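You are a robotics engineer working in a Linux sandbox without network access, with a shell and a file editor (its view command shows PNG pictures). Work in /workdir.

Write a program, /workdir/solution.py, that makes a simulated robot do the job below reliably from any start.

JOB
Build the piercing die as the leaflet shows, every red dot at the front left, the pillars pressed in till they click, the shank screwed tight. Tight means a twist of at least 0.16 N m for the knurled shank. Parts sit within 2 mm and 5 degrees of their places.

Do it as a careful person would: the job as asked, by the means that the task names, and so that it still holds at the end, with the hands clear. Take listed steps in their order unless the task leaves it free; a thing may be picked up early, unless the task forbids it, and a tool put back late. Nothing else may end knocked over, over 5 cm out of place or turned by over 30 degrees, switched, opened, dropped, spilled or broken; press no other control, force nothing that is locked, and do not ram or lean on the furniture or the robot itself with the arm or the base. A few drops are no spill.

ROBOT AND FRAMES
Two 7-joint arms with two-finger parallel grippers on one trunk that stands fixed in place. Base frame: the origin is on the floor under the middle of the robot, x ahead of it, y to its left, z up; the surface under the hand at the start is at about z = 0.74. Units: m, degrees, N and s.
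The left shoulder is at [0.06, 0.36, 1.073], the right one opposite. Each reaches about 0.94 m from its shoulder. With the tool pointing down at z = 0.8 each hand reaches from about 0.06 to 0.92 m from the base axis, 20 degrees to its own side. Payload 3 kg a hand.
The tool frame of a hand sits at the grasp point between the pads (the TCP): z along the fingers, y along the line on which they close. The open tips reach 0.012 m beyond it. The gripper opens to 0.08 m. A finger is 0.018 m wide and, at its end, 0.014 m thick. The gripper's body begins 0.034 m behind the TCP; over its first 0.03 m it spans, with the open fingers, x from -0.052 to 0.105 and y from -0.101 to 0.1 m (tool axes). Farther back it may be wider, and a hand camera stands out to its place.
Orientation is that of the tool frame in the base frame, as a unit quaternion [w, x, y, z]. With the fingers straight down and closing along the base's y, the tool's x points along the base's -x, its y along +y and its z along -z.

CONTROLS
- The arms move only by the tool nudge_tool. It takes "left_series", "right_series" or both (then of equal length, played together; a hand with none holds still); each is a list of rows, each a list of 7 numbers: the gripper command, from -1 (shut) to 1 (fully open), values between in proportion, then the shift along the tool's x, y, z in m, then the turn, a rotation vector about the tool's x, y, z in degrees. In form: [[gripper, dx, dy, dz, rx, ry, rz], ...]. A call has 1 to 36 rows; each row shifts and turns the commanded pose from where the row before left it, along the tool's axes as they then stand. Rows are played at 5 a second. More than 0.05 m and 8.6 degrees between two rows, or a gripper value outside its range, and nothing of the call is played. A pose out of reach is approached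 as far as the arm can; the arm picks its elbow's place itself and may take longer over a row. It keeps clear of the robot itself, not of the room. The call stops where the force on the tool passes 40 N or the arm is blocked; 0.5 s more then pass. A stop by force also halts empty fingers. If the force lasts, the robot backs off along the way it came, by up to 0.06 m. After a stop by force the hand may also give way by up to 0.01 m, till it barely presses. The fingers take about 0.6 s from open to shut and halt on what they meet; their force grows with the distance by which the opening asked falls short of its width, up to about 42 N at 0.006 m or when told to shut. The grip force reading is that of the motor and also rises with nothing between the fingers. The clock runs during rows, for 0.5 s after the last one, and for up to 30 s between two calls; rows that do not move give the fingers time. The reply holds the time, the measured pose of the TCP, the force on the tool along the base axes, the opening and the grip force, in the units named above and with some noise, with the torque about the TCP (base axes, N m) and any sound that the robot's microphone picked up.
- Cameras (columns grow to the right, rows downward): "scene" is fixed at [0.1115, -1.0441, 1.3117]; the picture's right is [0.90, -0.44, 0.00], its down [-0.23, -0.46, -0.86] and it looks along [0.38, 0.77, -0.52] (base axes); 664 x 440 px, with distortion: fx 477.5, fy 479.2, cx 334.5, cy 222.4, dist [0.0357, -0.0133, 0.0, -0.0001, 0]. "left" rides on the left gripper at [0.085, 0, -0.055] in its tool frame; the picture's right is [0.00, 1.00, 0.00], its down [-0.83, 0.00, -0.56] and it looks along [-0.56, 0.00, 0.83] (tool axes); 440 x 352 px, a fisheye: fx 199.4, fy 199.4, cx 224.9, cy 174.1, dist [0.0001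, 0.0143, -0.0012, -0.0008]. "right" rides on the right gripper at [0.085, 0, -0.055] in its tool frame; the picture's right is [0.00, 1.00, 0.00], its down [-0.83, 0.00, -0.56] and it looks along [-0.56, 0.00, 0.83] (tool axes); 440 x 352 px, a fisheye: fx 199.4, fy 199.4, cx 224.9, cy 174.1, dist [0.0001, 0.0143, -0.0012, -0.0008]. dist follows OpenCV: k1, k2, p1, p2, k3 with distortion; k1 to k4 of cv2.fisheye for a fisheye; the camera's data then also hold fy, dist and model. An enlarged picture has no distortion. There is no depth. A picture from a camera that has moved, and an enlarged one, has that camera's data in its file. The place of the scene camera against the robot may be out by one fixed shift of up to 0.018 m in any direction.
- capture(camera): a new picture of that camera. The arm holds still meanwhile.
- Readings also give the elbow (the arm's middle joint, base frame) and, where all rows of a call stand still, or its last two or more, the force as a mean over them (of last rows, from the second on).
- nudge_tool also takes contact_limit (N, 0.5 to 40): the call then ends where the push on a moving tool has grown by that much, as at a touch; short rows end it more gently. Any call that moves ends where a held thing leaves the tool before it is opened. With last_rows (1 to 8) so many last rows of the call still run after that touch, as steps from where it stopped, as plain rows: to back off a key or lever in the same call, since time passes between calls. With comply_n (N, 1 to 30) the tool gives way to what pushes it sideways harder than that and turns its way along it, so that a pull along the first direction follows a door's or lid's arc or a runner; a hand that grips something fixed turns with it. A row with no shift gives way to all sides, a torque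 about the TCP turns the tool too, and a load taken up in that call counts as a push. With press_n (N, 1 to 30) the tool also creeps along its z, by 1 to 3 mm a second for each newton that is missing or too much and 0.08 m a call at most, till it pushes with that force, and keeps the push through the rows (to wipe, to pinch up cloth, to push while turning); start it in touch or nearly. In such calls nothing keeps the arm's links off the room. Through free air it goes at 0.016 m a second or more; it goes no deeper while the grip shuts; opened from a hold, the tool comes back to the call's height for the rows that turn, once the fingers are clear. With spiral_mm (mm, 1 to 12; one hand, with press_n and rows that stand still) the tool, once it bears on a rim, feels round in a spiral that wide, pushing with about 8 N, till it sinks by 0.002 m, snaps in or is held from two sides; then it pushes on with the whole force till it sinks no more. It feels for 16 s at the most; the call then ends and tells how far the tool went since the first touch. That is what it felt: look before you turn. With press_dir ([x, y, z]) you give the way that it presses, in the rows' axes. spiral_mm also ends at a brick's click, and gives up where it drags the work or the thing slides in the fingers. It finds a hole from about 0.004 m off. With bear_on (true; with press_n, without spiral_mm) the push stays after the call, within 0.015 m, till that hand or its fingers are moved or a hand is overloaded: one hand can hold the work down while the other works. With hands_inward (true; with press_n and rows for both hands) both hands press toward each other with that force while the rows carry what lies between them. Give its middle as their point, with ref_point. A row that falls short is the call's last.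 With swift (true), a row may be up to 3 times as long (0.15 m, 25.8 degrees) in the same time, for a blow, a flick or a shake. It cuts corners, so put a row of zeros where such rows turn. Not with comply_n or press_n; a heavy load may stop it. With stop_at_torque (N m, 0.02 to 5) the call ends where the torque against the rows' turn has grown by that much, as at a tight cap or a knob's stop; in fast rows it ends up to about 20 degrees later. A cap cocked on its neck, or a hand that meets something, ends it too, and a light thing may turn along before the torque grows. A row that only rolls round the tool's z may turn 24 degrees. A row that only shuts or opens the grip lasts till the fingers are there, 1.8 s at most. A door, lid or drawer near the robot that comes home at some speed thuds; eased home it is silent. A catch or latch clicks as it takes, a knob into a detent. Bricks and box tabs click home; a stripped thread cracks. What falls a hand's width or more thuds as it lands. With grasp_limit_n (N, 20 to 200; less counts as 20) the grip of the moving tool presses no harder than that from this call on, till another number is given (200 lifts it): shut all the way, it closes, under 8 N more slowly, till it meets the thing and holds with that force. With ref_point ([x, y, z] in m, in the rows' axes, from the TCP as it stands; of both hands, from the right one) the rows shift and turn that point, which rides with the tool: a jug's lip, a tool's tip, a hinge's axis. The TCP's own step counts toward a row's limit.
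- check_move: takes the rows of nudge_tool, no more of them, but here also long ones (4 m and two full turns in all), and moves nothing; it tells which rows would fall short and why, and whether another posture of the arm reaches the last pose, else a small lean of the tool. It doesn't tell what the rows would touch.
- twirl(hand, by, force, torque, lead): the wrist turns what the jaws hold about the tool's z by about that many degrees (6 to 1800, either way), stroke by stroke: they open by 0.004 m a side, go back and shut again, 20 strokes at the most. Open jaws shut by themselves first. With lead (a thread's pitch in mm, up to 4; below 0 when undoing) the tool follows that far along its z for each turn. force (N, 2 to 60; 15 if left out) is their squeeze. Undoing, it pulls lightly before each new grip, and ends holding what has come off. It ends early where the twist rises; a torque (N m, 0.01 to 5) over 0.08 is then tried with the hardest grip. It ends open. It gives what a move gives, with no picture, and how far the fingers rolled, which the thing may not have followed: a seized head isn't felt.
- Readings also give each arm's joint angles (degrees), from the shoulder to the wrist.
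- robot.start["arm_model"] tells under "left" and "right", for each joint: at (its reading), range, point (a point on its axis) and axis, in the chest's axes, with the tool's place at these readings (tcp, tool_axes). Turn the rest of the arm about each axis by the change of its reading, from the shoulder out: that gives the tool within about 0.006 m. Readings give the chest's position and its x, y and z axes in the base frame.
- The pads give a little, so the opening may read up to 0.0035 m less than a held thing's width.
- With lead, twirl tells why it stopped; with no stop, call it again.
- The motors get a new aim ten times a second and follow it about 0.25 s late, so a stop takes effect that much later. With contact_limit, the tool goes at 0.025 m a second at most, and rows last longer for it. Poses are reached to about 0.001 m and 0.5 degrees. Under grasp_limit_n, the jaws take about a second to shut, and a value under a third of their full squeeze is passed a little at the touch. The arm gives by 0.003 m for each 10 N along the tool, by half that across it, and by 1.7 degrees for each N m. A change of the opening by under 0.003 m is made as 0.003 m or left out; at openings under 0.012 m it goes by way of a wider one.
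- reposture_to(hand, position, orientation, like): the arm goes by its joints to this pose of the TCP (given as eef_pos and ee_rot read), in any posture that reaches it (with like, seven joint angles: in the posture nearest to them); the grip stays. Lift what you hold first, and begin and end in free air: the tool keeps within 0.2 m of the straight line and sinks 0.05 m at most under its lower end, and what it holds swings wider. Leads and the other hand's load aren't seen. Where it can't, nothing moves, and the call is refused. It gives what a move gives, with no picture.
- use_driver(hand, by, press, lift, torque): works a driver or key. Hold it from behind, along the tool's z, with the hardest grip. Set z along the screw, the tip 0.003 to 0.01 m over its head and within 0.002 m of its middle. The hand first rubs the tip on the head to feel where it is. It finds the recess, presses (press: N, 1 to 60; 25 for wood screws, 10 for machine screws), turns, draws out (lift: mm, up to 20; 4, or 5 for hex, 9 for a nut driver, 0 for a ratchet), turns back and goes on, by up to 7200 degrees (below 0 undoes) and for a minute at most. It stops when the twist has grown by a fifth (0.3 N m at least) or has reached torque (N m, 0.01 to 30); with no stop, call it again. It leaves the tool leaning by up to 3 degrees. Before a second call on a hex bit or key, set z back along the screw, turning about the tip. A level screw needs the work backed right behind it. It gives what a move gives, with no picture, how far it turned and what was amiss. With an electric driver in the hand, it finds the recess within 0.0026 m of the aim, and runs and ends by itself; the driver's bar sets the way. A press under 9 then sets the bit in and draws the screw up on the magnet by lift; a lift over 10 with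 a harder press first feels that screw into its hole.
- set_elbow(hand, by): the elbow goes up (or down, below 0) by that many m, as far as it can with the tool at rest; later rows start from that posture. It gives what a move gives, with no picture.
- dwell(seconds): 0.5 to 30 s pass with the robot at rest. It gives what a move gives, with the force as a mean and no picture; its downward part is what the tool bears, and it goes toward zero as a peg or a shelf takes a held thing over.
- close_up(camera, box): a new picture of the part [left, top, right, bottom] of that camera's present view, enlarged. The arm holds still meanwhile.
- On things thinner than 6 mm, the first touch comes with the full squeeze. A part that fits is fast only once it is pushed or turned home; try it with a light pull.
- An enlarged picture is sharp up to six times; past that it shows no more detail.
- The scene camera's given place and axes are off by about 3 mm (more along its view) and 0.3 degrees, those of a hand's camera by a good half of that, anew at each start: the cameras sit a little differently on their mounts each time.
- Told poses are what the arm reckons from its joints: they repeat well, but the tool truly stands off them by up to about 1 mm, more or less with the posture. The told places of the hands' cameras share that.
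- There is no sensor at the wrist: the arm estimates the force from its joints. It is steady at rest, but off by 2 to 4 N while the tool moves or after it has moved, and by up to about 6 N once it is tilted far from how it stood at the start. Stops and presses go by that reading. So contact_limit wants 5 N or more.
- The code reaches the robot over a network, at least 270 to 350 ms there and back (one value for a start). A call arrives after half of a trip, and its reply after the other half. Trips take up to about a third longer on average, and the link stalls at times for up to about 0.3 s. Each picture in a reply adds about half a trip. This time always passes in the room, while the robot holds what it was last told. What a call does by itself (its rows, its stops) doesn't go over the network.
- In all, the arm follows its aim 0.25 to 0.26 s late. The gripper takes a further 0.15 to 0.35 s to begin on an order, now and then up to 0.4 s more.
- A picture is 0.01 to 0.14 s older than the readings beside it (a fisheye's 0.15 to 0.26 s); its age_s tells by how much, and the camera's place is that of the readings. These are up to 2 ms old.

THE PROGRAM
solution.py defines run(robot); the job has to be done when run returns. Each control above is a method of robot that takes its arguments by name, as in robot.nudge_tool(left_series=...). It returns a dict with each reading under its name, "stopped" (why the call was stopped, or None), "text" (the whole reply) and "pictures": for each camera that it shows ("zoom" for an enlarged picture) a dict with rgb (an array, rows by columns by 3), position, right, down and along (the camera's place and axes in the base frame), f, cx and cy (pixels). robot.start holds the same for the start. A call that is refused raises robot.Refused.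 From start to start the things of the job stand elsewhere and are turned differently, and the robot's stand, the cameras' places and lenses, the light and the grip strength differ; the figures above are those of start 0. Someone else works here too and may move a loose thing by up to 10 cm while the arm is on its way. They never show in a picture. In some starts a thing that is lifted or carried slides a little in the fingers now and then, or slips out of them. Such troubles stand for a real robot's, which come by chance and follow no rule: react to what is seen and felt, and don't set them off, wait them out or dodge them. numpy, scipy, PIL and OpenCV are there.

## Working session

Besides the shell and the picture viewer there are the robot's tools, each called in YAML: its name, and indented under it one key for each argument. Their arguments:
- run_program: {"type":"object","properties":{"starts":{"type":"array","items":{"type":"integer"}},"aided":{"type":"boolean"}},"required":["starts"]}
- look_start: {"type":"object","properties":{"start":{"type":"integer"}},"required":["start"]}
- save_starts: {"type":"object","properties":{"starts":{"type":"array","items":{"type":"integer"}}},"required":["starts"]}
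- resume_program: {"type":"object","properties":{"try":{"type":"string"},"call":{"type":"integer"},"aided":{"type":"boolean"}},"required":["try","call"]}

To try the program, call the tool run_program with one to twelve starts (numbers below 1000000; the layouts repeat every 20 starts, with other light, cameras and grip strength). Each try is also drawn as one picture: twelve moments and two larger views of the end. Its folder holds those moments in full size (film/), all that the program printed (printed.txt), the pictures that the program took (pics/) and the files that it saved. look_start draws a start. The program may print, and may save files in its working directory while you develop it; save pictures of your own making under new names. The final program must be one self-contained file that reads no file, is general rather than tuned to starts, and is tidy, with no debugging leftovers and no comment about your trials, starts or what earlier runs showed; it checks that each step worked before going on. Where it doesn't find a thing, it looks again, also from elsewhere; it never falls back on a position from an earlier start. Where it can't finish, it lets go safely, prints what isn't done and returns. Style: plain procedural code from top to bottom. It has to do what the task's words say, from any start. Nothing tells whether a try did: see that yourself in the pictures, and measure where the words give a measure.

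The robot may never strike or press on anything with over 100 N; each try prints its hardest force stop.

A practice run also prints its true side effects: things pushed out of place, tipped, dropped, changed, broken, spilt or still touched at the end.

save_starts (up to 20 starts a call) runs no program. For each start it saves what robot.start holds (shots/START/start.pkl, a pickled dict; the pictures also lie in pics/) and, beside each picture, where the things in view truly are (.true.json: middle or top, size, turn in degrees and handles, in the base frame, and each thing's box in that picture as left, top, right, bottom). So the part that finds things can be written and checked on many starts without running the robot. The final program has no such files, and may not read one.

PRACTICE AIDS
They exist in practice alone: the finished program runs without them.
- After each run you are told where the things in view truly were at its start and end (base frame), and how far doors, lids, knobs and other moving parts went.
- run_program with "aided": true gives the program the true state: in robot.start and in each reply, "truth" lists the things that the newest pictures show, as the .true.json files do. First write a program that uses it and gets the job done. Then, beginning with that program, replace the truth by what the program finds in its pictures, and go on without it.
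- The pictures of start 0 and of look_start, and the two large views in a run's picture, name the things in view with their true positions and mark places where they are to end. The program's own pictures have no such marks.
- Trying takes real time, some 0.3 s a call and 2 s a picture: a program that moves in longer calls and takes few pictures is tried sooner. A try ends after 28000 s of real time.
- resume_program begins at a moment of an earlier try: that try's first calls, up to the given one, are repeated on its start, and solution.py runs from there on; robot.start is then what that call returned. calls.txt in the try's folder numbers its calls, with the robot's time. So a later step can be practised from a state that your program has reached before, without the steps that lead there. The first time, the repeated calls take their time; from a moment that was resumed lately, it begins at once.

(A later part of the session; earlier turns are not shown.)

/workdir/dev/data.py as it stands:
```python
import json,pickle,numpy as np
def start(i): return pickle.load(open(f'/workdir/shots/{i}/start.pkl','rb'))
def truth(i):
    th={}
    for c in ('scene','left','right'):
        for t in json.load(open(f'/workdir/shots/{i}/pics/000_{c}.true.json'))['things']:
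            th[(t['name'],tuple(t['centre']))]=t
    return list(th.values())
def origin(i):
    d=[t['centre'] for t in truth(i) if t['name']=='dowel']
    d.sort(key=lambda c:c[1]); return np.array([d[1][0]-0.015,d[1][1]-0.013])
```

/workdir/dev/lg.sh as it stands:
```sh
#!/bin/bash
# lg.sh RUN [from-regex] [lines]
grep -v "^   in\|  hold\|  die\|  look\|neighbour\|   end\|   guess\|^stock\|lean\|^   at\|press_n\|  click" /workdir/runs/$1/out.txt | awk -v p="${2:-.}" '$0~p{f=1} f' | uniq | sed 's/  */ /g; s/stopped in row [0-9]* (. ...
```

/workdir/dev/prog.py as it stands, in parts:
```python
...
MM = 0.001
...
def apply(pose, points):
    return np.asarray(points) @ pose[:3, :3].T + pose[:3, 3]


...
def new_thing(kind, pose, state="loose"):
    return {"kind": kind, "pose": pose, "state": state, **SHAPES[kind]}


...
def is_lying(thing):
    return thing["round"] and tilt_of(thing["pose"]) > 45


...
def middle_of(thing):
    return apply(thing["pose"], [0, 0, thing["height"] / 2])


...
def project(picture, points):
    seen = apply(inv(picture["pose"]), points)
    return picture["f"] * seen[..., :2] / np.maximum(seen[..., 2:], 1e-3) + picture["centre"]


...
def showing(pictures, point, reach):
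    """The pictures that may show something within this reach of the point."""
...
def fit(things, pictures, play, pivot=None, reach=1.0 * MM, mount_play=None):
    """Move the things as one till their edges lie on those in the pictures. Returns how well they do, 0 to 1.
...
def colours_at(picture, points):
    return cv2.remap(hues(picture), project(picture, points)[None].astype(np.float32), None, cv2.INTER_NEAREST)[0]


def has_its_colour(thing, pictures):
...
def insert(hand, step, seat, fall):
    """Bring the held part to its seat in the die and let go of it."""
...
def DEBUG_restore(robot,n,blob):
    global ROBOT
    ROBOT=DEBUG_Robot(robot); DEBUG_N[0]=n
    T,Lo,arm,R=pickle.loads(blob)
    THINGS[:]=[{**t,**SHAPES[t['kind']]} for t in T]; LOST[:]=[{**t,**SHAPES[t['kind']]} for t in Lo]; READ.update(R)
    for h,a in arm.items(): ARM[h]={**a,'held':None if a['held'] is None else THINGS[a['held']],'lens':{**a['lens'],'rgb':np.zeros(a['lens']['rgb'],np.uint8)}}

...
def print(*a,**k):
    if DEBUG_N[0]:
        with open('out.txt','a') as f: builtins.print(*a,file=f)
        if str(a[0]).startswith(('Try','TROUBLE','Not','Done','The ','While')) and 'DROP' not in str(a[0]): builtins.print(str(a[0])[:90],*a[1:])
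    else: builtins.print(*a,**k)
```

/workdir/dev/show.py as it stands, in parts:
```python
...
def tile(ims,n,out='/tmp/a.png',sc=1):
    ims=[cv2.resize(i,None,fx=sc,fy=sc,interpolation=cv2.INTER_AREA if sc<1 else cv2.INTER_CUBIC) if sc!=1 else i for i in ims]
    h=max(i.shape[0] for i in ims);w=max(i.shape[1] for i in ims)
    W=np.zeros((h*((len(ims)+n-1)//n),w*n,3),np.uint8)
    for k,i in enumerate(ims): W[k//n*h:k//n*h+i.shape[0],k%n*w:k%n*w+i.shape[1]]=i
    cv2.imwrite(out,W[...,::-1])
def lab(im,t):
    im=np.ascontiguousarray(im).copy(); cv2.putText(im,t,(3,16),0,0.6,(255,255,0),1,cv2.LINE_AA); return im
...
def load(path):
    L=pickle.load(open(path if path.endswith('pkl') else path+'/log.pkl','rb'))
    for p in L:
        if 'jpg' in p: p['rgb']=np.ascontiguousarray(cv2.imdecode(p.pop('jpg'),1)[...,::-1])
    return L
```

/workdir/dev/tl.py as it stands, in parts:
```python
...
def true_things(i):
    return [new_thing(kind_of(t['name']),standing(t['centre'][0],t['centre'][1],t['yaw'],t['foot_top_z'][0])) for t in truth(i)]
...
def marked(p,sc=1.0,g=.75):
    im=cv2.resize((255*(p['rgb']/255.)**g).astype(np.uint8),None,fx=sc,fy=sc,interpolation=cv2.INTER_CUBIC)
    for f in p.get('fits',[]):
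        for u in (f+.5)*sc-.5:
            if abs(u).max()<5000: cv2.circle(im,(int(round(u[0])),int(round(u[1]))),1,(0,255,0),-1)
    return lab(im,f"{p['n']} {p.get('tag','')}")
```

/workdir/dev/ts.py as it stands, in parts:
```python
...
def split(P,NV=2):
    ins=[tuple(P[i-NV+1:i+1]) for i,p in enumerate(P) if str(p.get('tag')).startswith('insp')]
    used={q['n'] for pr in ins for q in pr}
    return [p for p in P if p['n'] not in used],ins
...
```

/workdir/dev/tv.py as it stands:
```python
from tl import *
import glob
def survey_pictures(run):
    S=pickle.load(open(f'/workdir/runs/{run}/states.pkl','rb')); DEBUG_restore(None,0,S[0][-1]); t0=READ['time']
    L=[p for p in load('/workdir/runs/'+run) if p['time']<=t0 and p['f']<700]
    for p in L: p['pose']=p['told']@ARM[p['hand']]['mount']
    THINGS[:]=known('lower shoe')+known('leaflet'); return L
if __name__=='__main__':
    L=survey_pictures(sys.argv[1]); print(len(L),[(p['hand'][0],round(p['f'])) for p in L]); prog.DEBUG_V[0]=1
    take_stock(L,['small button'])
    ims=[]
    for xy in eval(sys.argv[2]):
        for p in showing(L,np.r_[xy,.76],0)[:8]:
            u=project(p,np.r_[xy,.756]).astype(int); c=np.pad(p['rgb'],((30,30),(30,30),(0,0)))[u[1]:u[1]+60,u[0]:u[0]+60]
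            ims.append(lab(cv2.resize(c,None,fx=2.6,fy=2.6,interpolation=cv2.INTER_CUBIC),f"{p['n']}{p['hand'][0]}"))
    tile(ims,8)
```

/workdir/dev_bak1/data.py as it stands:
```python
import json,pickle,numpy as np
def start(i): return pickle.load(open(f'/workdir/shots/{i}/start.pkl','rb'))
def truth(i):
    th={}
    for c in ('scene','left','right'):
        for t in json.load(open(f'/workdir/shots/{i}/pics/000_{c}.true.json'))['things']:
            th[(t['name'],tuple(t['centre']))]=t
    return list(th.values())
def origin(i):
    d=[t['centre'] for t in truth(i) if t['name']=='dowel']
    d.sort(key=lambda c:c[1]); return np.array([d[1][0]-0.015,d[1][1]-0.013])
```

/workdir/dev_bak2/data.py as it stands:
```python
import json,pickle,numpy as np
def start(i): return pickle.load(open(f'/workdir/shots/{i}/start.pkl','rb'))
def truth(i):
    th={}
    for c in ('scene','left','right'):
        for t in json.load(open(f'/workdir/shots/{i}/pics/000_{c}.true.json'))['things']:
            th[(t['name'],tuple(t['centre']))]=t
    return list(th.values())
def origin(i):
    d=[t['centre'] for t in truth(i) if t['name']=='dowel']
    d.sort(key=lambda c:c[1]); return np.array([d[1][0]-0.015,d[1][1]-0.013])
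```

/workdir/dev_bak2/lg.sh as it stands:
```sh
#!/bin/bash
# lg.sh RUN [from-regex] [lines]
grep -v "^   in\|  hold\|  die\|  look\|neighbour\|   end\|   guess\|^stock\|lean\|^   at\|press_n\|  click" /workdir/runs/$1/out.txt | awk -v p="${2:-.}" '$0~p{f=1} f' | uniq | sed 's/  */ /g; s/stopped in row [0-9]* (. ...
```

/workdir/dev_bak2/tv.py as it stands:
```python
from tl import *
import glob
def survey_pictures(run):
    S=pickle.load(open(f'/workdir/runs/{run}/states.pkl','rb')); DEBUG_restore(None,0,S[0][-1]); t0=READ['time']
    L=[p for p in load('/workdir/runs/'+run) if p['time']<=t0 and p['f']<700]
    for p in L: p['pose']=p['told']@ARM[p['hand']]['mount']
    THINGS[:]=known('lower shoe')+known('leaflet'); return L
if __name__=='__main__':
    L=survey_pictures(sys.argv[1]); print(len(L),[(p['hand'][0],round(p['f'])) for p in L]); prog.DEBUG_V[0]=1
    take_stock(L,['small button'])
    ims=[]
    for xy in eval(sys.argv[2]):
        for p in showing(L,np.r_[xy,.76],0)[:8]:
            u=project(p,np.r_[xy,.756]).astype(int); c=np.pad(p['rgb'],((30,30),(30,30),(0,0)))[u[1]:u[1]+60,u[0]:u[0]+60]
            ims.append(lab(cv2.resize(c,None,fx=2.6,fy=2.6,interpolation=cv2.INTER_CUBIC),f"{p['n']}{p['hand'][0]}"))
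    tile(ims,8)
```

View /tmp/a.png

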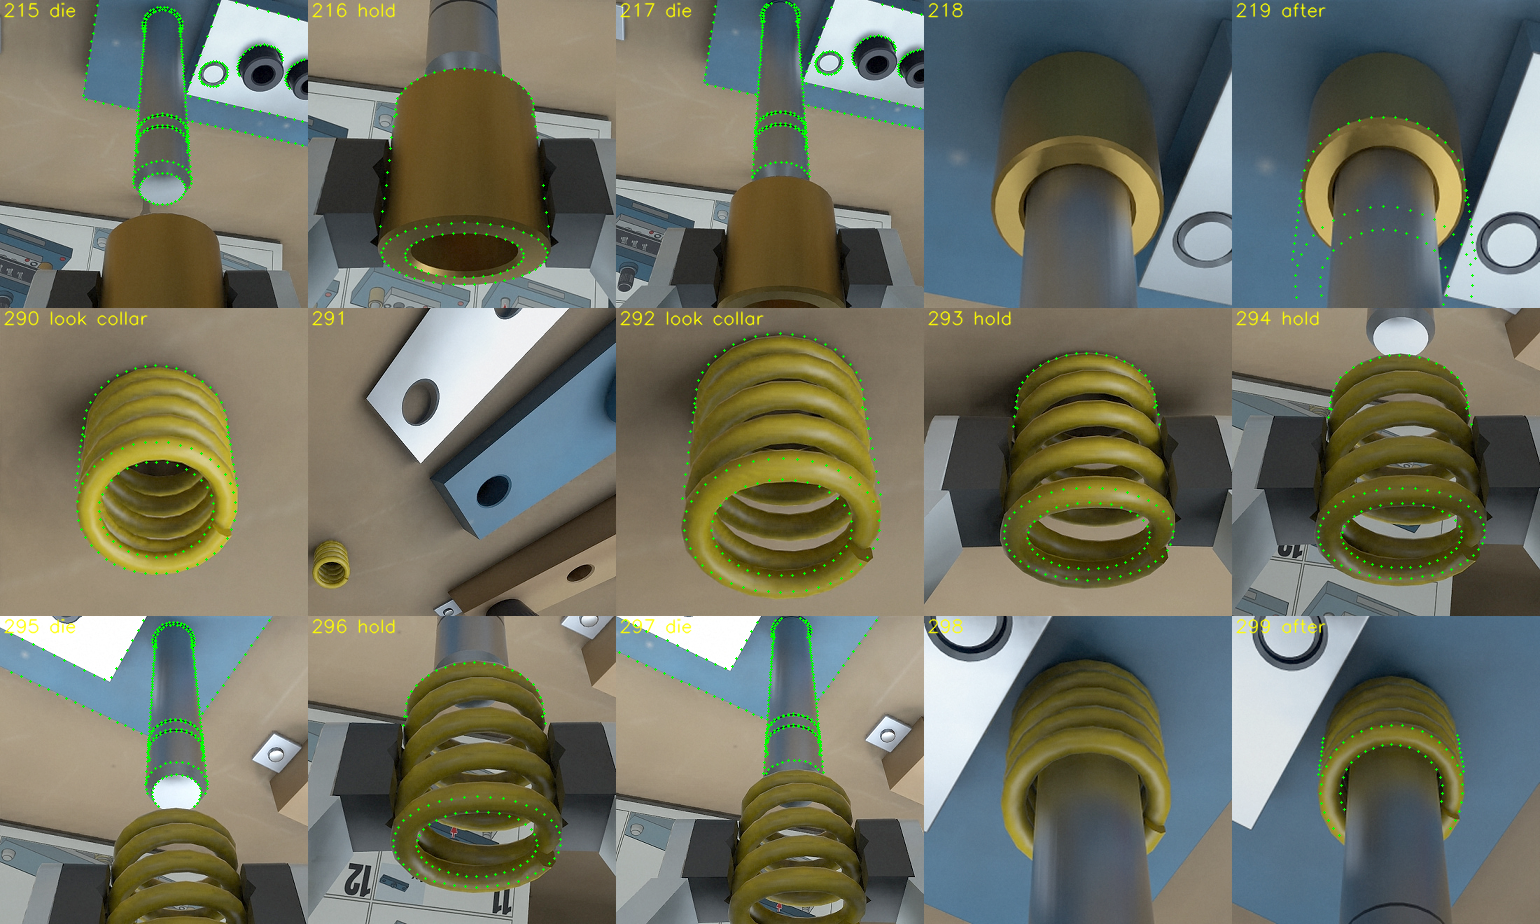

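```bash
cd /workdir/dev; for r in 200 210 215; do grep "^stock" ../runs/026_start$r/out.txt | grep -o "('\(collar\|spring\|[a-z]* punch\|[a-z]* button\)'[^)]*)" | tr -d "'" | tr '\n' ' '; echo; done; cat > /tmp/c.py <<'E'
import sys; sys.path.insert(0,'/workdir/dev')
from tv import *
import glob
for run in sorted(r.split('/')[-1] for r in glob.glob('/workdir/runs/02[246]_*')):
    L=survey_pictures(run)[:32]; T=true_things(int(run.split('start')[1])%20); out=[]
    for t in T:
        if t['kind'] in('collar','spring'):
            sc=[]
            for k in ('collar','spring'):
                u=new_thing(k,t['pose']); sc.append(fit([u],L,[3,3,0,0,0,0],reach=3*MM))
            u=new_thing(t['kind'],u['pose']); has_its_colour(u,L); c=u.get('DEBUG_colour',[0,0,0])
            out.append(f"{t['kind'][0]} {c[2]:.3f} ({sc[0]:.2f} {sc[1]:.2f})")
    print(run[-3:],*sorted(out))
E
python3 /tmp/c.py
```

```text
(collar, [0.429, -0.677], 0.55) (spring, [0.629, -0.477], 0.55) (collar, [0.391, -0.058], 0.5) (large button, [0.32, -0.56], 0.64) (medium button, [0.34, -0.348], 0.64) (small button, [0.385, -0.337], 0.62) (small punch, [0.597, -0.692], 0.6) (large punch, [0.32, -0.262], 0.54) (medium punch, [0.517, -0.389], 0.53) 
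(collar, [0.551, 0.164], 0.67) (collar, [0.615, 0.103], 0.54) (spring, [0.418, -0.571], 0.5) (spring, [0.573, -0.791], 0.5) (large button, [0.726, -0.236], 0.54) (medium button, [0.529, -0.187], 0.51) (small button, [0.538, -0.338], 0.51) (large punch, [0.762, -0.283], 0.49) (medium punch, [0.542, -0.265], 0.49) (small punch, [0.564, -0.606], 0.46) 
(collar, [0.456, 0.212], 0.52) (collar, [0.681, 0.039], 0.42) (spring, [0.559, -0.291], 0.42) (spring, [0.566, -0.626], 0.39) (large button, [0.669, -0.118], 0.44) (small button, [0.684, -0.364], 0.42) (small punch, [0.655, -0.26], 0.45) (medium punch, [0.662, -0.483], 0.41) (large punch, [0.769, -0.499], 0.38) 
101 c 0.087 (0.68 0.60) c 0.124 (0.51 0.52) s 0.020 (0.62 0.53) s 0.021 (0.61 0.55)
106 c 0.073 (0.53 0.48) c 0.119 (0.51 0.51) s 0.012 (0.50 0.45) s 0.019 (0.52 0.49)
118 c 0.077 (0.58 0.54) c 0.115 (0.64 0.58) s 0.010 (0.56 0.56) s 0.013 (0.57 0.51)
122 c 0.090 (0.58 0.53) c 0.097 (0.62 0.56) s 0.027 (0.53 0.47) s 0.031 (0.56 0.50)
124 c 0.117 (0.60 0.59) c 0.125 (0.57 0.58) s 0.013 (0.55 0.52) s 0.014 (0.54 0.48)
127 c 0.076 (0.59 0.54) c 0.130 (0.60 0.59) s 0.012 (0.54 0.50) s 0.018 (0.53 0.47)
129 c 0.093 (0.61 0.59) c 0.132 (0.53 0.53) s 0.017 (0.53 0.49) s 0.022 (0.54 0.49)
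131 c 0.097 (0.53 0.49) c 0.120 (0.60 0.55) s 0.010 (0.51 0.48) s 0.016 (0.47 0.47)
133 c 0.101 (0.58 0.57) c 0.108 (0.63 0.57) s 0.010 (0.52 0.49) s 0.018 (0.55 0.49)
200 c 0.083 (0.48 0.45) c 0.099 (0.50 0.51) s 0.036 (0.56 0.52) s 0.038 (0.57 0.55)
210 c 0.096 (0.67 0.64) c 0.108 (0.54 0.53) s 0.014 (0.54 0.49) s 0.017 (0.55 0.49)
212 c 0.095 (0.56 0.54) c 0.120 (0.47 0.49) s 0.014 (0.55 0.50) s 0.020 (0.62 0.55)
214 c 0.062 (0.58 0.54) c 0.098 (0.59 0.56) s 0.010 (0.56 0.51) s 0.016 (0.47 0.41)
215 c 0.085 (0.53 0.49) c 0.107 (0.43 0.42) s 0.014 (0.46 0.43) s 0.020 (0.41 0.39)
216 c 0.077 (0.51 0.50) c 0.107 (0.55 0.54) s 0.010 (0.54 0.46) s 0.014 (0.54 0.47)
```

```bash
cd /workdir/dev; cat > /tmp/c.py <<'E'
import sys; sys.path.insert(0,'/workdir/dev')
from tl import *
import glob
def ripple(thing,picture):
    eye=apply(inv(thing["pose"]),picture["pose"][:3,3])
    angles=np.arctan2(eye[1],eye[0])+np.radians([-30,-15,0,15,30])
    points=np.array([[14*np.cos(a),14*np.sin(a),z] for a in angles for z in range(4,27)])*MM
    light=colours_at(picture,apply(thing["pose"],points))[:,1].reshape(len(angles),-1)
    return float(np.median(np.abs(light[:,3:]-light[:,:-3]).mean(1))), float(np.median(np.abs(2*light[:,3:-3]-light[:,6:]-light[:,:-6])))
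R={}
for run in sorted(r.split('/')[-1] for r in glob.glob('/workdir/runs/02[246]_*')):
    L=pickle.load(open(f'/workdir/runs/{run}/log.pkl','rb')); S=pickle.load(open(f'/workdir/runs/{run}/states.pkl','rb')); DEBUG_restore(None,0,S[0][-1])
    for k,p in enumerate(L):
        tag=str(p.get('tag'))
        if tag in('look collar','look spring') and len(p['fits'][0])>10:
            p['rgb']=np.ascontiguousarray(cv2.imdecode(p['jpg'],1)[...,::-1])
            ts=[new_thing(a,c,b) for a,b,c in p['things'] if a==tag[5:]]
            t=min(ts,key=lambda t:norm(project(p,middle_of(t))-p['fits'][0].mean(0)))
            R.setdefault(tag,[]).append((round(ripple(t,p)[1],3),run[-3:],k,'L' if is_lying(t) else ''))
            p.pop('smooth'); p.pop('rgb')
for k,v in R.items():
    v.sort(); print(k,len(v),'med',v[len(v)//2],'\n low',[' '.join(map(str,e)) for e in v[:40 if 'spr' in k else 2]],'\n high',[' '.join(map(str,e)) for e in v[-8 if 'col' in k else -2:]])
E
python3 /tmp/c.py
```

```text
look collar 55 med (0.015, '212', 212, '') 
 low ['0.008 106 127 ', '0.009 106 137 '] 
 high ['0.023 215 455 ', '0.024 118 156 ', '0.025 212 204 ', '0.03 118 147 ', '0.033 118 148 ', '0.034 118 157 ', '0.191 200 290 ', '0.357 200 292 ']
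look spring 56 med (0.228, '122', 223, '') 
 low ['0.011 200 358 ', '0.012 200 357 ', '0.024 215 472 ', '0.027 215 562 L', '0.065 106 165 ', '0.078 200 670 L', '0.079 210 454 ', '0.08 200 1047 L', '0.082 200 798 L', '0.084 200 472 L', '0.086 200 411 L', '0.087 200 914 L', '0.088 200 1030 L', '0.091 200 975 L', '0.095 200 856 L', '0.098 200 1117 L', '0.101 200 533 L', '0.101 200 734 L', '0.102 200 603 L', '0.134 106 166 ', '0.134 122 233 ', '0.14 215 527 ', '0.144 210 398 ', '0.16 101 156 ', '0.192 215 519 ', '0.199 210 455 ', '0.211 106 155 ', '0.227 210 389 ', '0.228 122 223 ', '0.23 118 190 ', '0.241 118 181 ', '0.261 101 147 ', '0.283 122 234 ', '0.335 210 400 ', '0.341 215 536 L', '0.35 101 157 ', '0.357 215 528 ', '0.362 215 575 L', '0.363 215 542 L', '0.381 215 560 L'] 
 high ['0.556 215 478 L', '0.577 215 569 L']
```

```bash
cd /workdir/dev; ./lg.sh 026_start215 "." 400 115 | grep -v "reposture\|^put\|after\|size\|short:" | awk '/inspect/{n++; if(n>3) next} !/inspect/{n=0} {print}' | head -110
```

```text
 inspect [507. 29. 748.] 0.23 314.4
 inspect [508. 24. 748.] 0.2 357.5
 inspect [ 419. -165. 758.] 0.34 375.0
Trying again, as the right hand was stopped on its way: it fell short.
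 inspect [514. 19. 748.] 0.22 614.5
 inspect [513. 26. 748.] 0.23 656.5
 inspect [460. 113. 756.] 0.18 666.6
 search medium button 0.37 [502.65 93.69 744.32 18.33 89.99 -17.99]
take dowel right cost 2.8 grip [ 0. 0. 24.] pitch -0 yaw 45 gap 30 t=965 pic 307
take dowel right cost 3.3 grip [ 0. 0. 24.] pitch -0 yaw -60 gap 30 t=1020 pic 317
DROPPED dowel [619.51 -28.31 786.72 0.22 0.12 -26.13]
Trying again, as DROP dowel.
 inspect [615. 115. 775.] 0.08 1066.5
 inspect [644. 20. 746.] 0.42 1098.5
 inspect [505. 25. 746.] 0.3 1109.0
 search dowel 0.65 [ 657.37 22.39 746. 117.32 19.03 -117.32]
take collar right cost 0.0 grip [ 0. 0. 22.] pitch -0 yaw 15 gap 48 t=1152 pic 343
set down collar [ 484.27 -588.64 740. 0. -0. -30. ] 1187.5
 1205.9 right {'contact_limit': 7} err [0.2 0.2 2. ] [-0.1 0. 0.4] F [0.5, -1.9, -0.6] w 0.0291 q [-22 27 -5 138 9 
take dowel right cost 9.3 grip [-7.8 6. 14. ] pitch -0 yaw 108 gap 46 t=1210 pic 348
Trying again, as the dowel is not where it was.
 inspect [615. 115. 775.] 0.07 1241.3
 inspect [644. 18. 746.] 0.64 1252.5
 search dowel 0.64 [ 657.51 22.21 746. 117.61 18.54 -117.61]
take dowel right cost 9.3 grip [-7.8 -6. 14. ] pitch -0 yaw 108 gap 46 t=1252 pic 357
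set down dowel [450.52 13.97 746. 8.45 89.71 -8.45] 1278.5
 1288.0 right {'contact_limit': 7} err [ 0.3 -0. 2.9] [ 0.2 -0. 0.2] F [-0.7, -0.9, 0.2] w 0.027 q [ 24 35 16 125 -
take dowel right cost 0.1 grip [-7.8 0. 4. ] pitch -90 yaw -11 gap 30 t=1291 pic 361
hand over right [474.27 -70. 820. -94.15 94.15 49.01] [ 0. 0. 31. -180. 0. 0.] 1307.1
take die block left cost 1.6 grip [ 0. 0. 14.] pitch -0 yaw 23 gap 72 t=1372 pic 373
take small button right cost 0.8 grip [ 0. 0. 20.] pitch -0 yaw -30 gap 32 t=1425 pic 382
Trying again, as the small button was mistaken for the medium button.
Trying again, as there is no way to grip the small button.
 inspect [499. 22. 747.] 0.91 1468.5
 search small button 0.91 [486.06 23.19 747. 4.9 89.9 -4.9 ]
take small button right cost 0.1 grip [-6.8 0. 2. ] pitch -90 yaw -6 gap 32 t=1468 pic 388
hand over right [475.07 -70. 820. -94.15 94.15 49.01] [ 0. 0. 29. -180. 0. 0.] 1493.2
 slid? 0.57 0.57 [ 0.03 0.03 -0.03 0.01 -0.23 0. ]
 slid? 0.54 0.54 [ 0.17 -0. -0.09 -0.01 -0.2 0. ]
take medium button right cost 0.9 grip [ 0. 0. 20.] pitch -0 yaw -30 gap 35 t=1556 pic 400
take large button right cost 0.8 grip [ 0. 0. 20.] pitch -0 yaw 15 gap 38 t=1612 pic 410
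DROPPED large button [ 625.27 -139.68 795.81 -0.22 -0.43 49.9 ]
Trying again, as DROP large button.
 inspect [ 659. -149. 750.] 0.78 1655.5
 search large button 0.78 [ 658.61 -135.88 750. 69.69 69.02 -69.69]
take large button right cost 10.9 grip [-3.8 0. 13. ] pitch -0 yaw -1 gap 44 t=1656 pic 418
set down large button [451.5 13.79 750. 8.45 89.71 -8.45] 1681.5
 1692.2 right {'contact_limit': 7} err [0. 0.4 3.2] [ 0.1 0.1 -0.2] F [0.0, -1.3, 1.0] w 0.0256 q [ -5 48 44 120 -5
take large button right cost 0.1 grip [-3.8 0. 2. ] pitch -90 yaw -11 gap 38 t=1696 pic 422
hand over right [474.27 -70. 820. -94.15 94.15 49.01] [ 0. -0. 29. -180. 0. 0.] 1724.5
 slid? 0.55 0.56 [-0.18 0.03 0.17 0.02 -0.26 0. ]
 slid? 0.51 0.51 [-0.1 -0.01 0.08 -0.02 -0.02 -0. ]
take pillar right cost 0.5 grip [ 0. 0. 112.] pitch -0 yaw 45 gap 36 t=1787 pic 434
take pillar left cost 1.7 grip [ 0. 0. 112.1] pitch -8 yaw -15 gap 36 t=1856 pic 444
take collar right cost 1.9 grip [ 0. 0. 22.] pitch -0 yaw -30 gap 48 t=1921 pic 453
DROPPED collar [ 606.13 -279.55 851.98 -0.37 -0.04 7.68]
Trying again, as DROP collar.
 inspect [ 524. -305. 755.] 0.75 1981.4
 search collar 0.75 [ 512.98 -296.19 755. 26.93 87.05 -26.93]
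take collar right cost 1.9 grip [ 0. 0. 22.] pitch -0 yaw 60 gap 48 t=1981 pic 462
take spring right cost 1.9 grip [ 0. 0. 22.] pitch -0 yaw 45 gap 41 t=2052 pic 472
Trying again, as the spring is not where it was.
 inspect [ 498. -262. 755.] 0.6 2089.3
 search spring 0.6 [ 514.19 -268.41 755. -112.09 27.16 112.09]
take spring right cost 5.2 grip [-5. 0. 8.] pitch -90 yaw -27 gap 48 t=2089 pic 478
hand over right [435.61 -70. 820. -80.06 114.33 33.16] [ 0. 0. 33. -177.27 -31.26 0. ] 2116.2
set down spring [565.61 372.02 740. -0. 0. 165. ] 2148.1
 2159.9 left {'contact_limit': 7} err [ 0.2 -0.1 3.8] [ 0.1 -0.4 -0. ] F [-0.1, -0.4, 1.6] w 0.0279 q [ 38 33 -34 1
take collar right cost 11.6 grip [-1. -6. 15.] pitch -0 yaw 56 gap 48 t=2164 pic 485
set down collar [ 460.28 8.89 755. -120.93 12.76 120.93] 2187.2
take collar right cost 0.1 grip [-1. 0. 6.] pitch -90 yaw -12 gap 48 t=2203 pic 490
hand over right [ 435.61 -70. 820. -100.84 100.84 41.77] [ 0. 0. 33. -180. 0. 0.] 2219.5
take stripper plate right cost 2.3 grip [22. 0. 13.] pitch -0 yaw -23 gap 68 t=2298 pic 502
DROPPED stripper plate [ 523.41 29.47 845.02 0.25 -0.38 -157.45]
Trying again, as DROP stripper plate.
 inspect [593. 84. 778.] 0.51 2358.7
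 search stripper plate 0.51 [ 513.33 53.35 756.65 15.1 1.63 -170.52]
take stripper plate right cost 2.3 grip [22. 0. 13.] pitch -0 yaw 9 gap 68 t=2359 pic 510
take spring right cost 1.2 grip [ 0. 0. 22.] pitch -0 yaw -30 gap 48 t=2436 pic 519
DROPPED spring [ 634.55 -434.53 827.13 -0.19 -0.01 -8.83]
Trying again, as DROP spring.
 inspect [ 750. -483. 755.] 0.68 2482.2
 search spring 0.68 [ 740.61 -496.62 755. -40.66 83.18 40.66]
take spring left cost 2.2 grip [ 0. 0. 22.] pitch -0 yaw -0 gap 48 t=2482 pic 527
take spring right cost 10.8 grip [-3.4 -6. 16. ] pitch -0 yaw 142 gap 50 t=2550 pic 536
Trying again, as the spring is not where it was.
 inspect [ 750. -483. 755.] 0.74 2586.4
 search spring 0.74 [ 760.31 -470.75 755. 95.47 47.66 -95.47]
take spring right cost 10.7 grip [-3.4 6. 16. ] pitch -0 yaw 143 gap 50 t=2586 pic 542
Trying again, as the spring is not where it was.
 inspect [ 750. -483. 755.] 0.75 2617.5
 search spring 0.75 [ 740.9 -496.27 755. -41.23 82.98 41.23]
take spring right cost 10.8 grip [-3.4 6. 16. ] pitch -0 yaw 143 gap 50 t=2618 pic 548
Trying again, as the spring is not where it was.
 inspect [ 750. -483. 755.] 0.72 2649.2
 search spring 0.72 [ 740.8 -496.38 755. -40.68 83.17 40.68]
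take spring right cost 10.8 grip [-3.4 6. 16. ] pitch -0 yaw 142 gap 50 t=2649 pic 554
Trying again, as the spring is not where it was.
 inspect [ 750. -483. 755.] 0.71 2680.8
 search spring 0.71 [ 760.45 -470.83 755. 95.62 47.5 -95.62]
take spring right cost 10.7 grip [-3.4 -6. 16. ] pitch -0 yaw 143 gap 50 t=2681 pic 560
set down spring [ 463.79 -665.52 755. -65.18 71.82 65.18] 2705.4
DROPPED spring [ 640.99 -590.62 784.17 -117.23 4.25 112.24]
Trying again, as DROP spring.
 inspect [ 646. -596. 755.] 0.64 2730.5
 search spring 0.64 [ 661.33 -592.6 755. 121.15 12.35 -121.15]
take spring right cost 8.2 grip [-1. 0. 16.] pitch -0 yaw 102 gap 50 t=2730 pic 569
set down spring [ 463.79 -665.52 755. -65.18 71.82 65.18] 2750.5
take spring right cost 0.1 grip [-1. 0. 8.] pitch -90 yaw -96 gap 48 t=2766 pic 574
hand over right [435.34 -70. 820. -80.06 114.33 33.16] [ 0. 0. 33. 177.27 31.26 -0. ] 2781.3
```

```bash
cd /workdir/dev; cat > /tmp/c.py <<'E'
import sys; sys.path.insert(0,'/workdir/dev')
from tl import *
L=load('/workdir/runs/026_start215'); ims=[]
for p in L[:75]:
    if showing([p],np.array([.505,.022,.75]),-.01):
        u=project(p,[.505,.022,.75]).astype(int); r=int(.03*p['f']/.38); c=np.pad(p['rgb'],((r,r),(r,r),(0,0)))[u[1]:u[1]+2*r,u[0]:u[0]+2*r]
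        ims.append(lab(cv2.resize(c,(150,150),interpolation=cv2.INTER_CUBIC),f"{p['n']}{p['hand'][0]} {p['time']:.0f}"))
tile(ims[:10],10,'/tmp/b.png')
tile([marked(L[i],.68) for i in (348,536,542,560,562)],5)
a,b=cv2.imread('/tmp/a.png'),cv2.imread('/tmp/b.png'); w=max(a.shape[1],b.shape[1])
cv2.imwrite('/tmp/a.png',np.vstack([np.pad(x,((0,0),(0,w-x.shape[1]),(0,0))) for x in (b,a)]))
E
python3 /tmp/c.py; grep -A3 "pic 348\|pic 536\|pic 542\|pic 560" ../runs/026_start215/out.txt | grep look
```

```text
  look 0.2 [ 0.    3.29  0.12  0.14 -0.34 -0.  ]
  look 0.2 [-0.01  0.9  -0.33 -0.46  0.82 -0.01]
  look 0.19 [ 0.97 -0.43 -0.24 -0.18 -1.09  0.01]
  look 0.22 [ 0.54  0.46  0.4   0.6   1.43 -0.02]
  look 0.25 [ 1.23 -0.44 -0.11  0.2  -0.09  0.  ]
```

View /tmp/a.png

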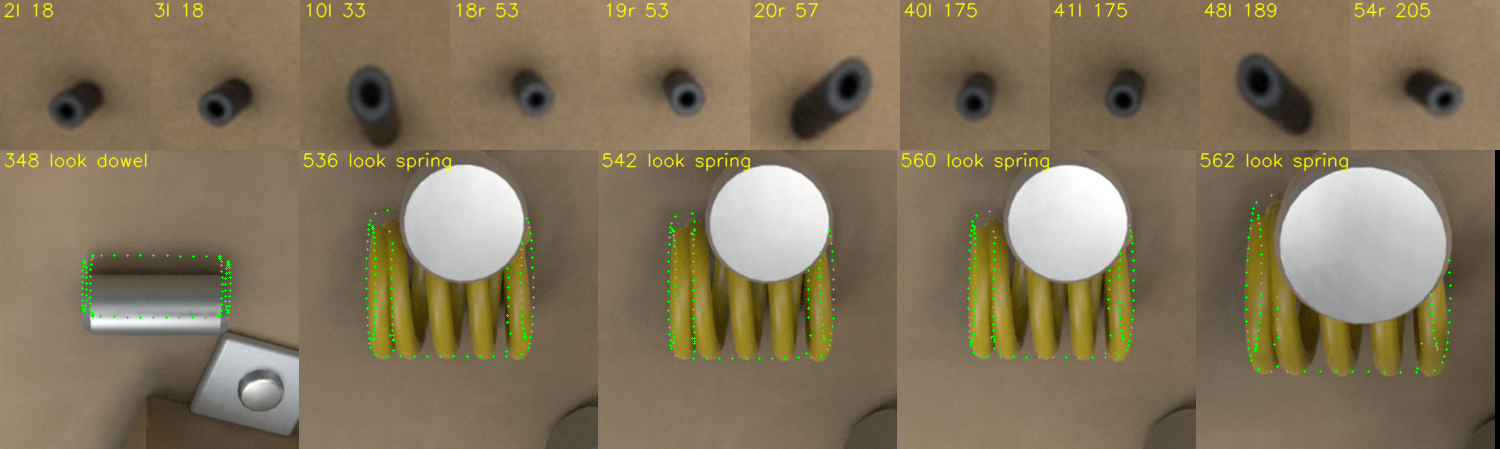

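```bash
cd /workdir/dev; ./lg.sh 026_start210 "take small punch" 400 115 | grep -v "reposture\|^put\|after\|short:" | awk '/inspect/{n++; if(n>3) next} !/inspect/{n=0} {print}' | head -50; echo;  ./lg.sh 026_start215 "take small punch" 400 115 | grep -v "^put\|after\|size" | awk '/inspect/{n++; if(n>3) next} !/inspect/{n=0} {print}' | head -30
```

```text
take small punch right cost 0.7 grip [ 0. 0. 50.] pitch -0 yaw -30 gap 34 t=2895 pic 615
 size [0.14 0.77 0.18]
 size [0.13 0.68 0.16]
DROPPED small punch [ 626.54 -426.82 812.13 -0.15 -0.14 6.19]
Trying again, as DROP small punch.
 inspect [ 624. -434. 748.] 0.58 2933.5
 search small punch 0.58 [ 617.86 -464.71 743.01 -57.82 68.71 64.48]
drag small punch right [ 622.62 -437.28 766.04 -127.28 127.28 0. ] [0.0051 0.0296 0. ] 2933.5
 size [0.2 0.26 0.56]
 2962.4 right {'contact_limit': 7} err [1.5 0.2 4.1] [ 0.6 -0.2 -0.2] F [1.7, 0.5, 0.7] w 0.0 q [-45 42 34 118 -45 
 inspect [ 631. -403. 748.] 0.12 2983.6
 inspect [ 516. -368. 748.] 0.21 2995.9
 inspect [ 590. -295. 772.] 0.17 3008.3
 search small punch 0.51 [ 537.48 -343.21 737.47 87.55 37.34 -107.94]
take upper shoe right cost 0.3 grip [ 0. 0. 20.] pitch -0 yaw -79 gap 72 t=3048 pic 650
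Trying again, as the medium punch has been moved.
 inspect [ 631. -404. 749.] 0.14 3081.2
 inspect [ 591. -282. 773.] 0.08 3093.8
 inspect [ 631. -404. 749.] 0.14 3121.6
 search medium punch 0.24 [ 581.5 -371.42 756.56 0. 0. 0. ]
take upper shoe right cost 0.3 grip [ 0. 0. 20.] pitch -0 yaw -79 gap 72 t=3503 pic 783
set down upper shoe [ 533.38 -629.54 740. -0. -0. -90. ] 3532.7
 3540.4 right {'contact_limit': 7} err [ 0.7 -0.2 2.9] [-0. -0.2 0. ] F [-0.3, -0.7, -4.6] w 0.054 q [-38 33 7 126 
take small punch right cost 5.6 grip [-13.1 0. 28. ] pitch -60 yaw -133 gap 28 t=3544 pic 787
 size [0.21 0.39 0.24]
 size [0.23 0.43 0.27]
hand over right [483.38 -70. 820. -74.5 106.39 38.78] [ 0. -0. 61. 177.27 31.26 -0. ] 3559.1
 3580.9 left {'contact_limit': 8} err [1. 0.1 4. ] [-0. -0.4 0.2] F [-0.1, 1.7, 1.3] w 0.0304 q [ 41 26 3 119 7 34 
set down small punch [505.55 90.27 743.01 -0.28 83.77 0.31] 3593.2
take small punch right cost 0.1 grip [-8.8 0. 28. ] pitch -90 yaw 0 gap 28 t=3609 pic 792
 size [0.26 0.42 0.43]
Trying again, as the small punch was mistaken for the medium punch.
 inspect [ 631. -403. 748.] 0.62 3630.6
 search small punch 0.62 [ 624.39 -435.73 743.01 -57.33 68.98 63.93]
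drag small punch right [ 626.32 -402.9 767.65 -150.08 86.65 15.77] [-0.0055 -0.0295 0. ] 3630.6
 size [0.19 0.24 0.44]
 3661.0 right {'contact_limit': 7} err [ 1.3 -0.2 5.3] [ 0.2 -0.1 -0. ] F [1.2, -0.4, -1.0] w 0.0 q [ -28 39 22 115
TROUBLE the small punch could not be brought to its place
take medium punch right cost 0.1 grip [-7.8 0. 28. ] pitch -90 yaw 0 gap 30 t=3678 pic 799
 size [0.24 0.66 0.31]
 size [0.23 0.62 0.27]
hand over right [483.38 -70. 820. -74.5 106.39 38.78] [ 0. -0. 55. 177.27 31.26 -0. ] 3696.0
DROPPED medium punch [490.54 -3.27 760.84 -9.59 66.92 42.6 ]
Trying again, as DROP medium punch.
 inspect [498. 36. 749.] 0.86 3732.3
 search medium punch 0.86 [475.57 14.08 744.01 -31.87 79.36 35.53]
take medium punch right cost 0.0 grip [-7.8 0. 28. ] pitch -90 yaw 44 gap 30 t=3732 pic 807
 size [0.25 0.59 0.28]
 size [0.24 0.69 0.24]
hand over right [483.38 -70. 820. -74.5 106.39 38.78] [ -0. 0. 55. 177.27 31.26 -0. ] 3759.4

take small punch right cost 0.8 grip [ 0. 0. 50.] pitch -0 yaw 0 gap 34 t=2976 pic 602
DROPPED small punch [ 619.58 -183.98 860.17 -0.07 -0.2 22.73]
Trying again, as DROP small punch.
 inspect [ 662. -205. 748.] 0.53 3013.7
 search small punch 0.53 [ 630.78 -204.77 743.01 1.5 83.76 -1.68]
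take small punch right cost 5.1 grip [-11.8 0. 28. ] pitch -50 yaw -2 gap 28 t=3014 pic 610
set down small punch [ 452.75 -623.3 743.01 47.49 73.78 -52.95] 3031.5
 slid? 0.39 0.41 [ 1.41 -0.01 1.5 0.01 -6.53 -0.01]
 3046.8 right {'contact_limit': 7} err [-0.4 0.7 2.5] [-0.3 -0. 0.2] F [0.7, -1.4, 1.4] w 0.0086 q [-50 39 10 112 9
take small punch right cost 0.1 grip [-8.8 0. 28. ] pitch -90 yaw -66 gap 28 t=3050 pic 614
hand over right [434.27 0. 820. -74.5 106.39 38.78] [ -0. 0. 55. -177.27 -31.26 0. ] 3063.9
 short: right_torque: [-0.41, 0.47, -0.21] | right_width: 0.0086 | right_grip_force: 43.8 | right hand out of reach
The right arm keeps its posture: it found no way there; nothing moved
Trying again, as the right hand was stopped on its way: it fell short.
hand over right [434.27 0. 820. -74.5 106.39 38.78] [ -0. 0. 55. -177.27 -31.26 0. ] 3079.0
 reposture left [ 28. -8. 0. 135. 43. 56. -87.] [ 26. -8. 2. 135. 43. 56. -87.] [-0.6 0.15 0.23 0.1 0.19 0.07] 3089
 reposture right [-39. -30. -0. 144. 0. 66. -39.] [-37. -30. -1. 144. -1. 66. -38.] [ 0.18 0.63 -0.44 -0.11 -0.11 0
take medium punch right cost 0.9 grip [ 0. 0. 50.] pitch -0 yaw -0 gap 36 t=3148 pic 625
 reposture left [-39. -30. 0. 144. -0. 66. -39.] [-37. -30. -2. 144. -1. 66. -38.] [ 0.01 -0.44 -0.33 0.11 -0.23 0.
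Trying again, as the medium punch is not where it was.
 inspect [ 680. -483. 749.] 0.62 3179.2
 search medium punch 0.62 [ 648.55 -482.88 749.62 0.26 86.6 -0.55]
take medium punch right cost 1.6 grip [-10.2 0. 28. ] pitch -70 yaw -1 gap 30 t=3179 pic 631
hand over right [435. -70. 820. -80.06 114.33 33.16] [ 0. 0. 61. 177.27 31.26 -0. ] 3198.0
DROPPED medium punch [ 605.85 -297.08 833.22 -10.22 64.06 26.59]
Trying again, as DROP medium punch.
 inspect [ 711. -344. 749.] 0.6 3218.8
 search medium punch 0.6 [ 737.27 -362.05 744.01 -101.97 30.09 113.71]
take medium punch right cost 0.8 grip [-9.2 0. 28. ] pitch -80 yaw 147 gap 30 t=3219 pic 640
hand over right [435. -70. 820. -74.5 106.39 38.78] [ -0. -0. 57. -177.27 -31.26 0. ] 3240.5
```

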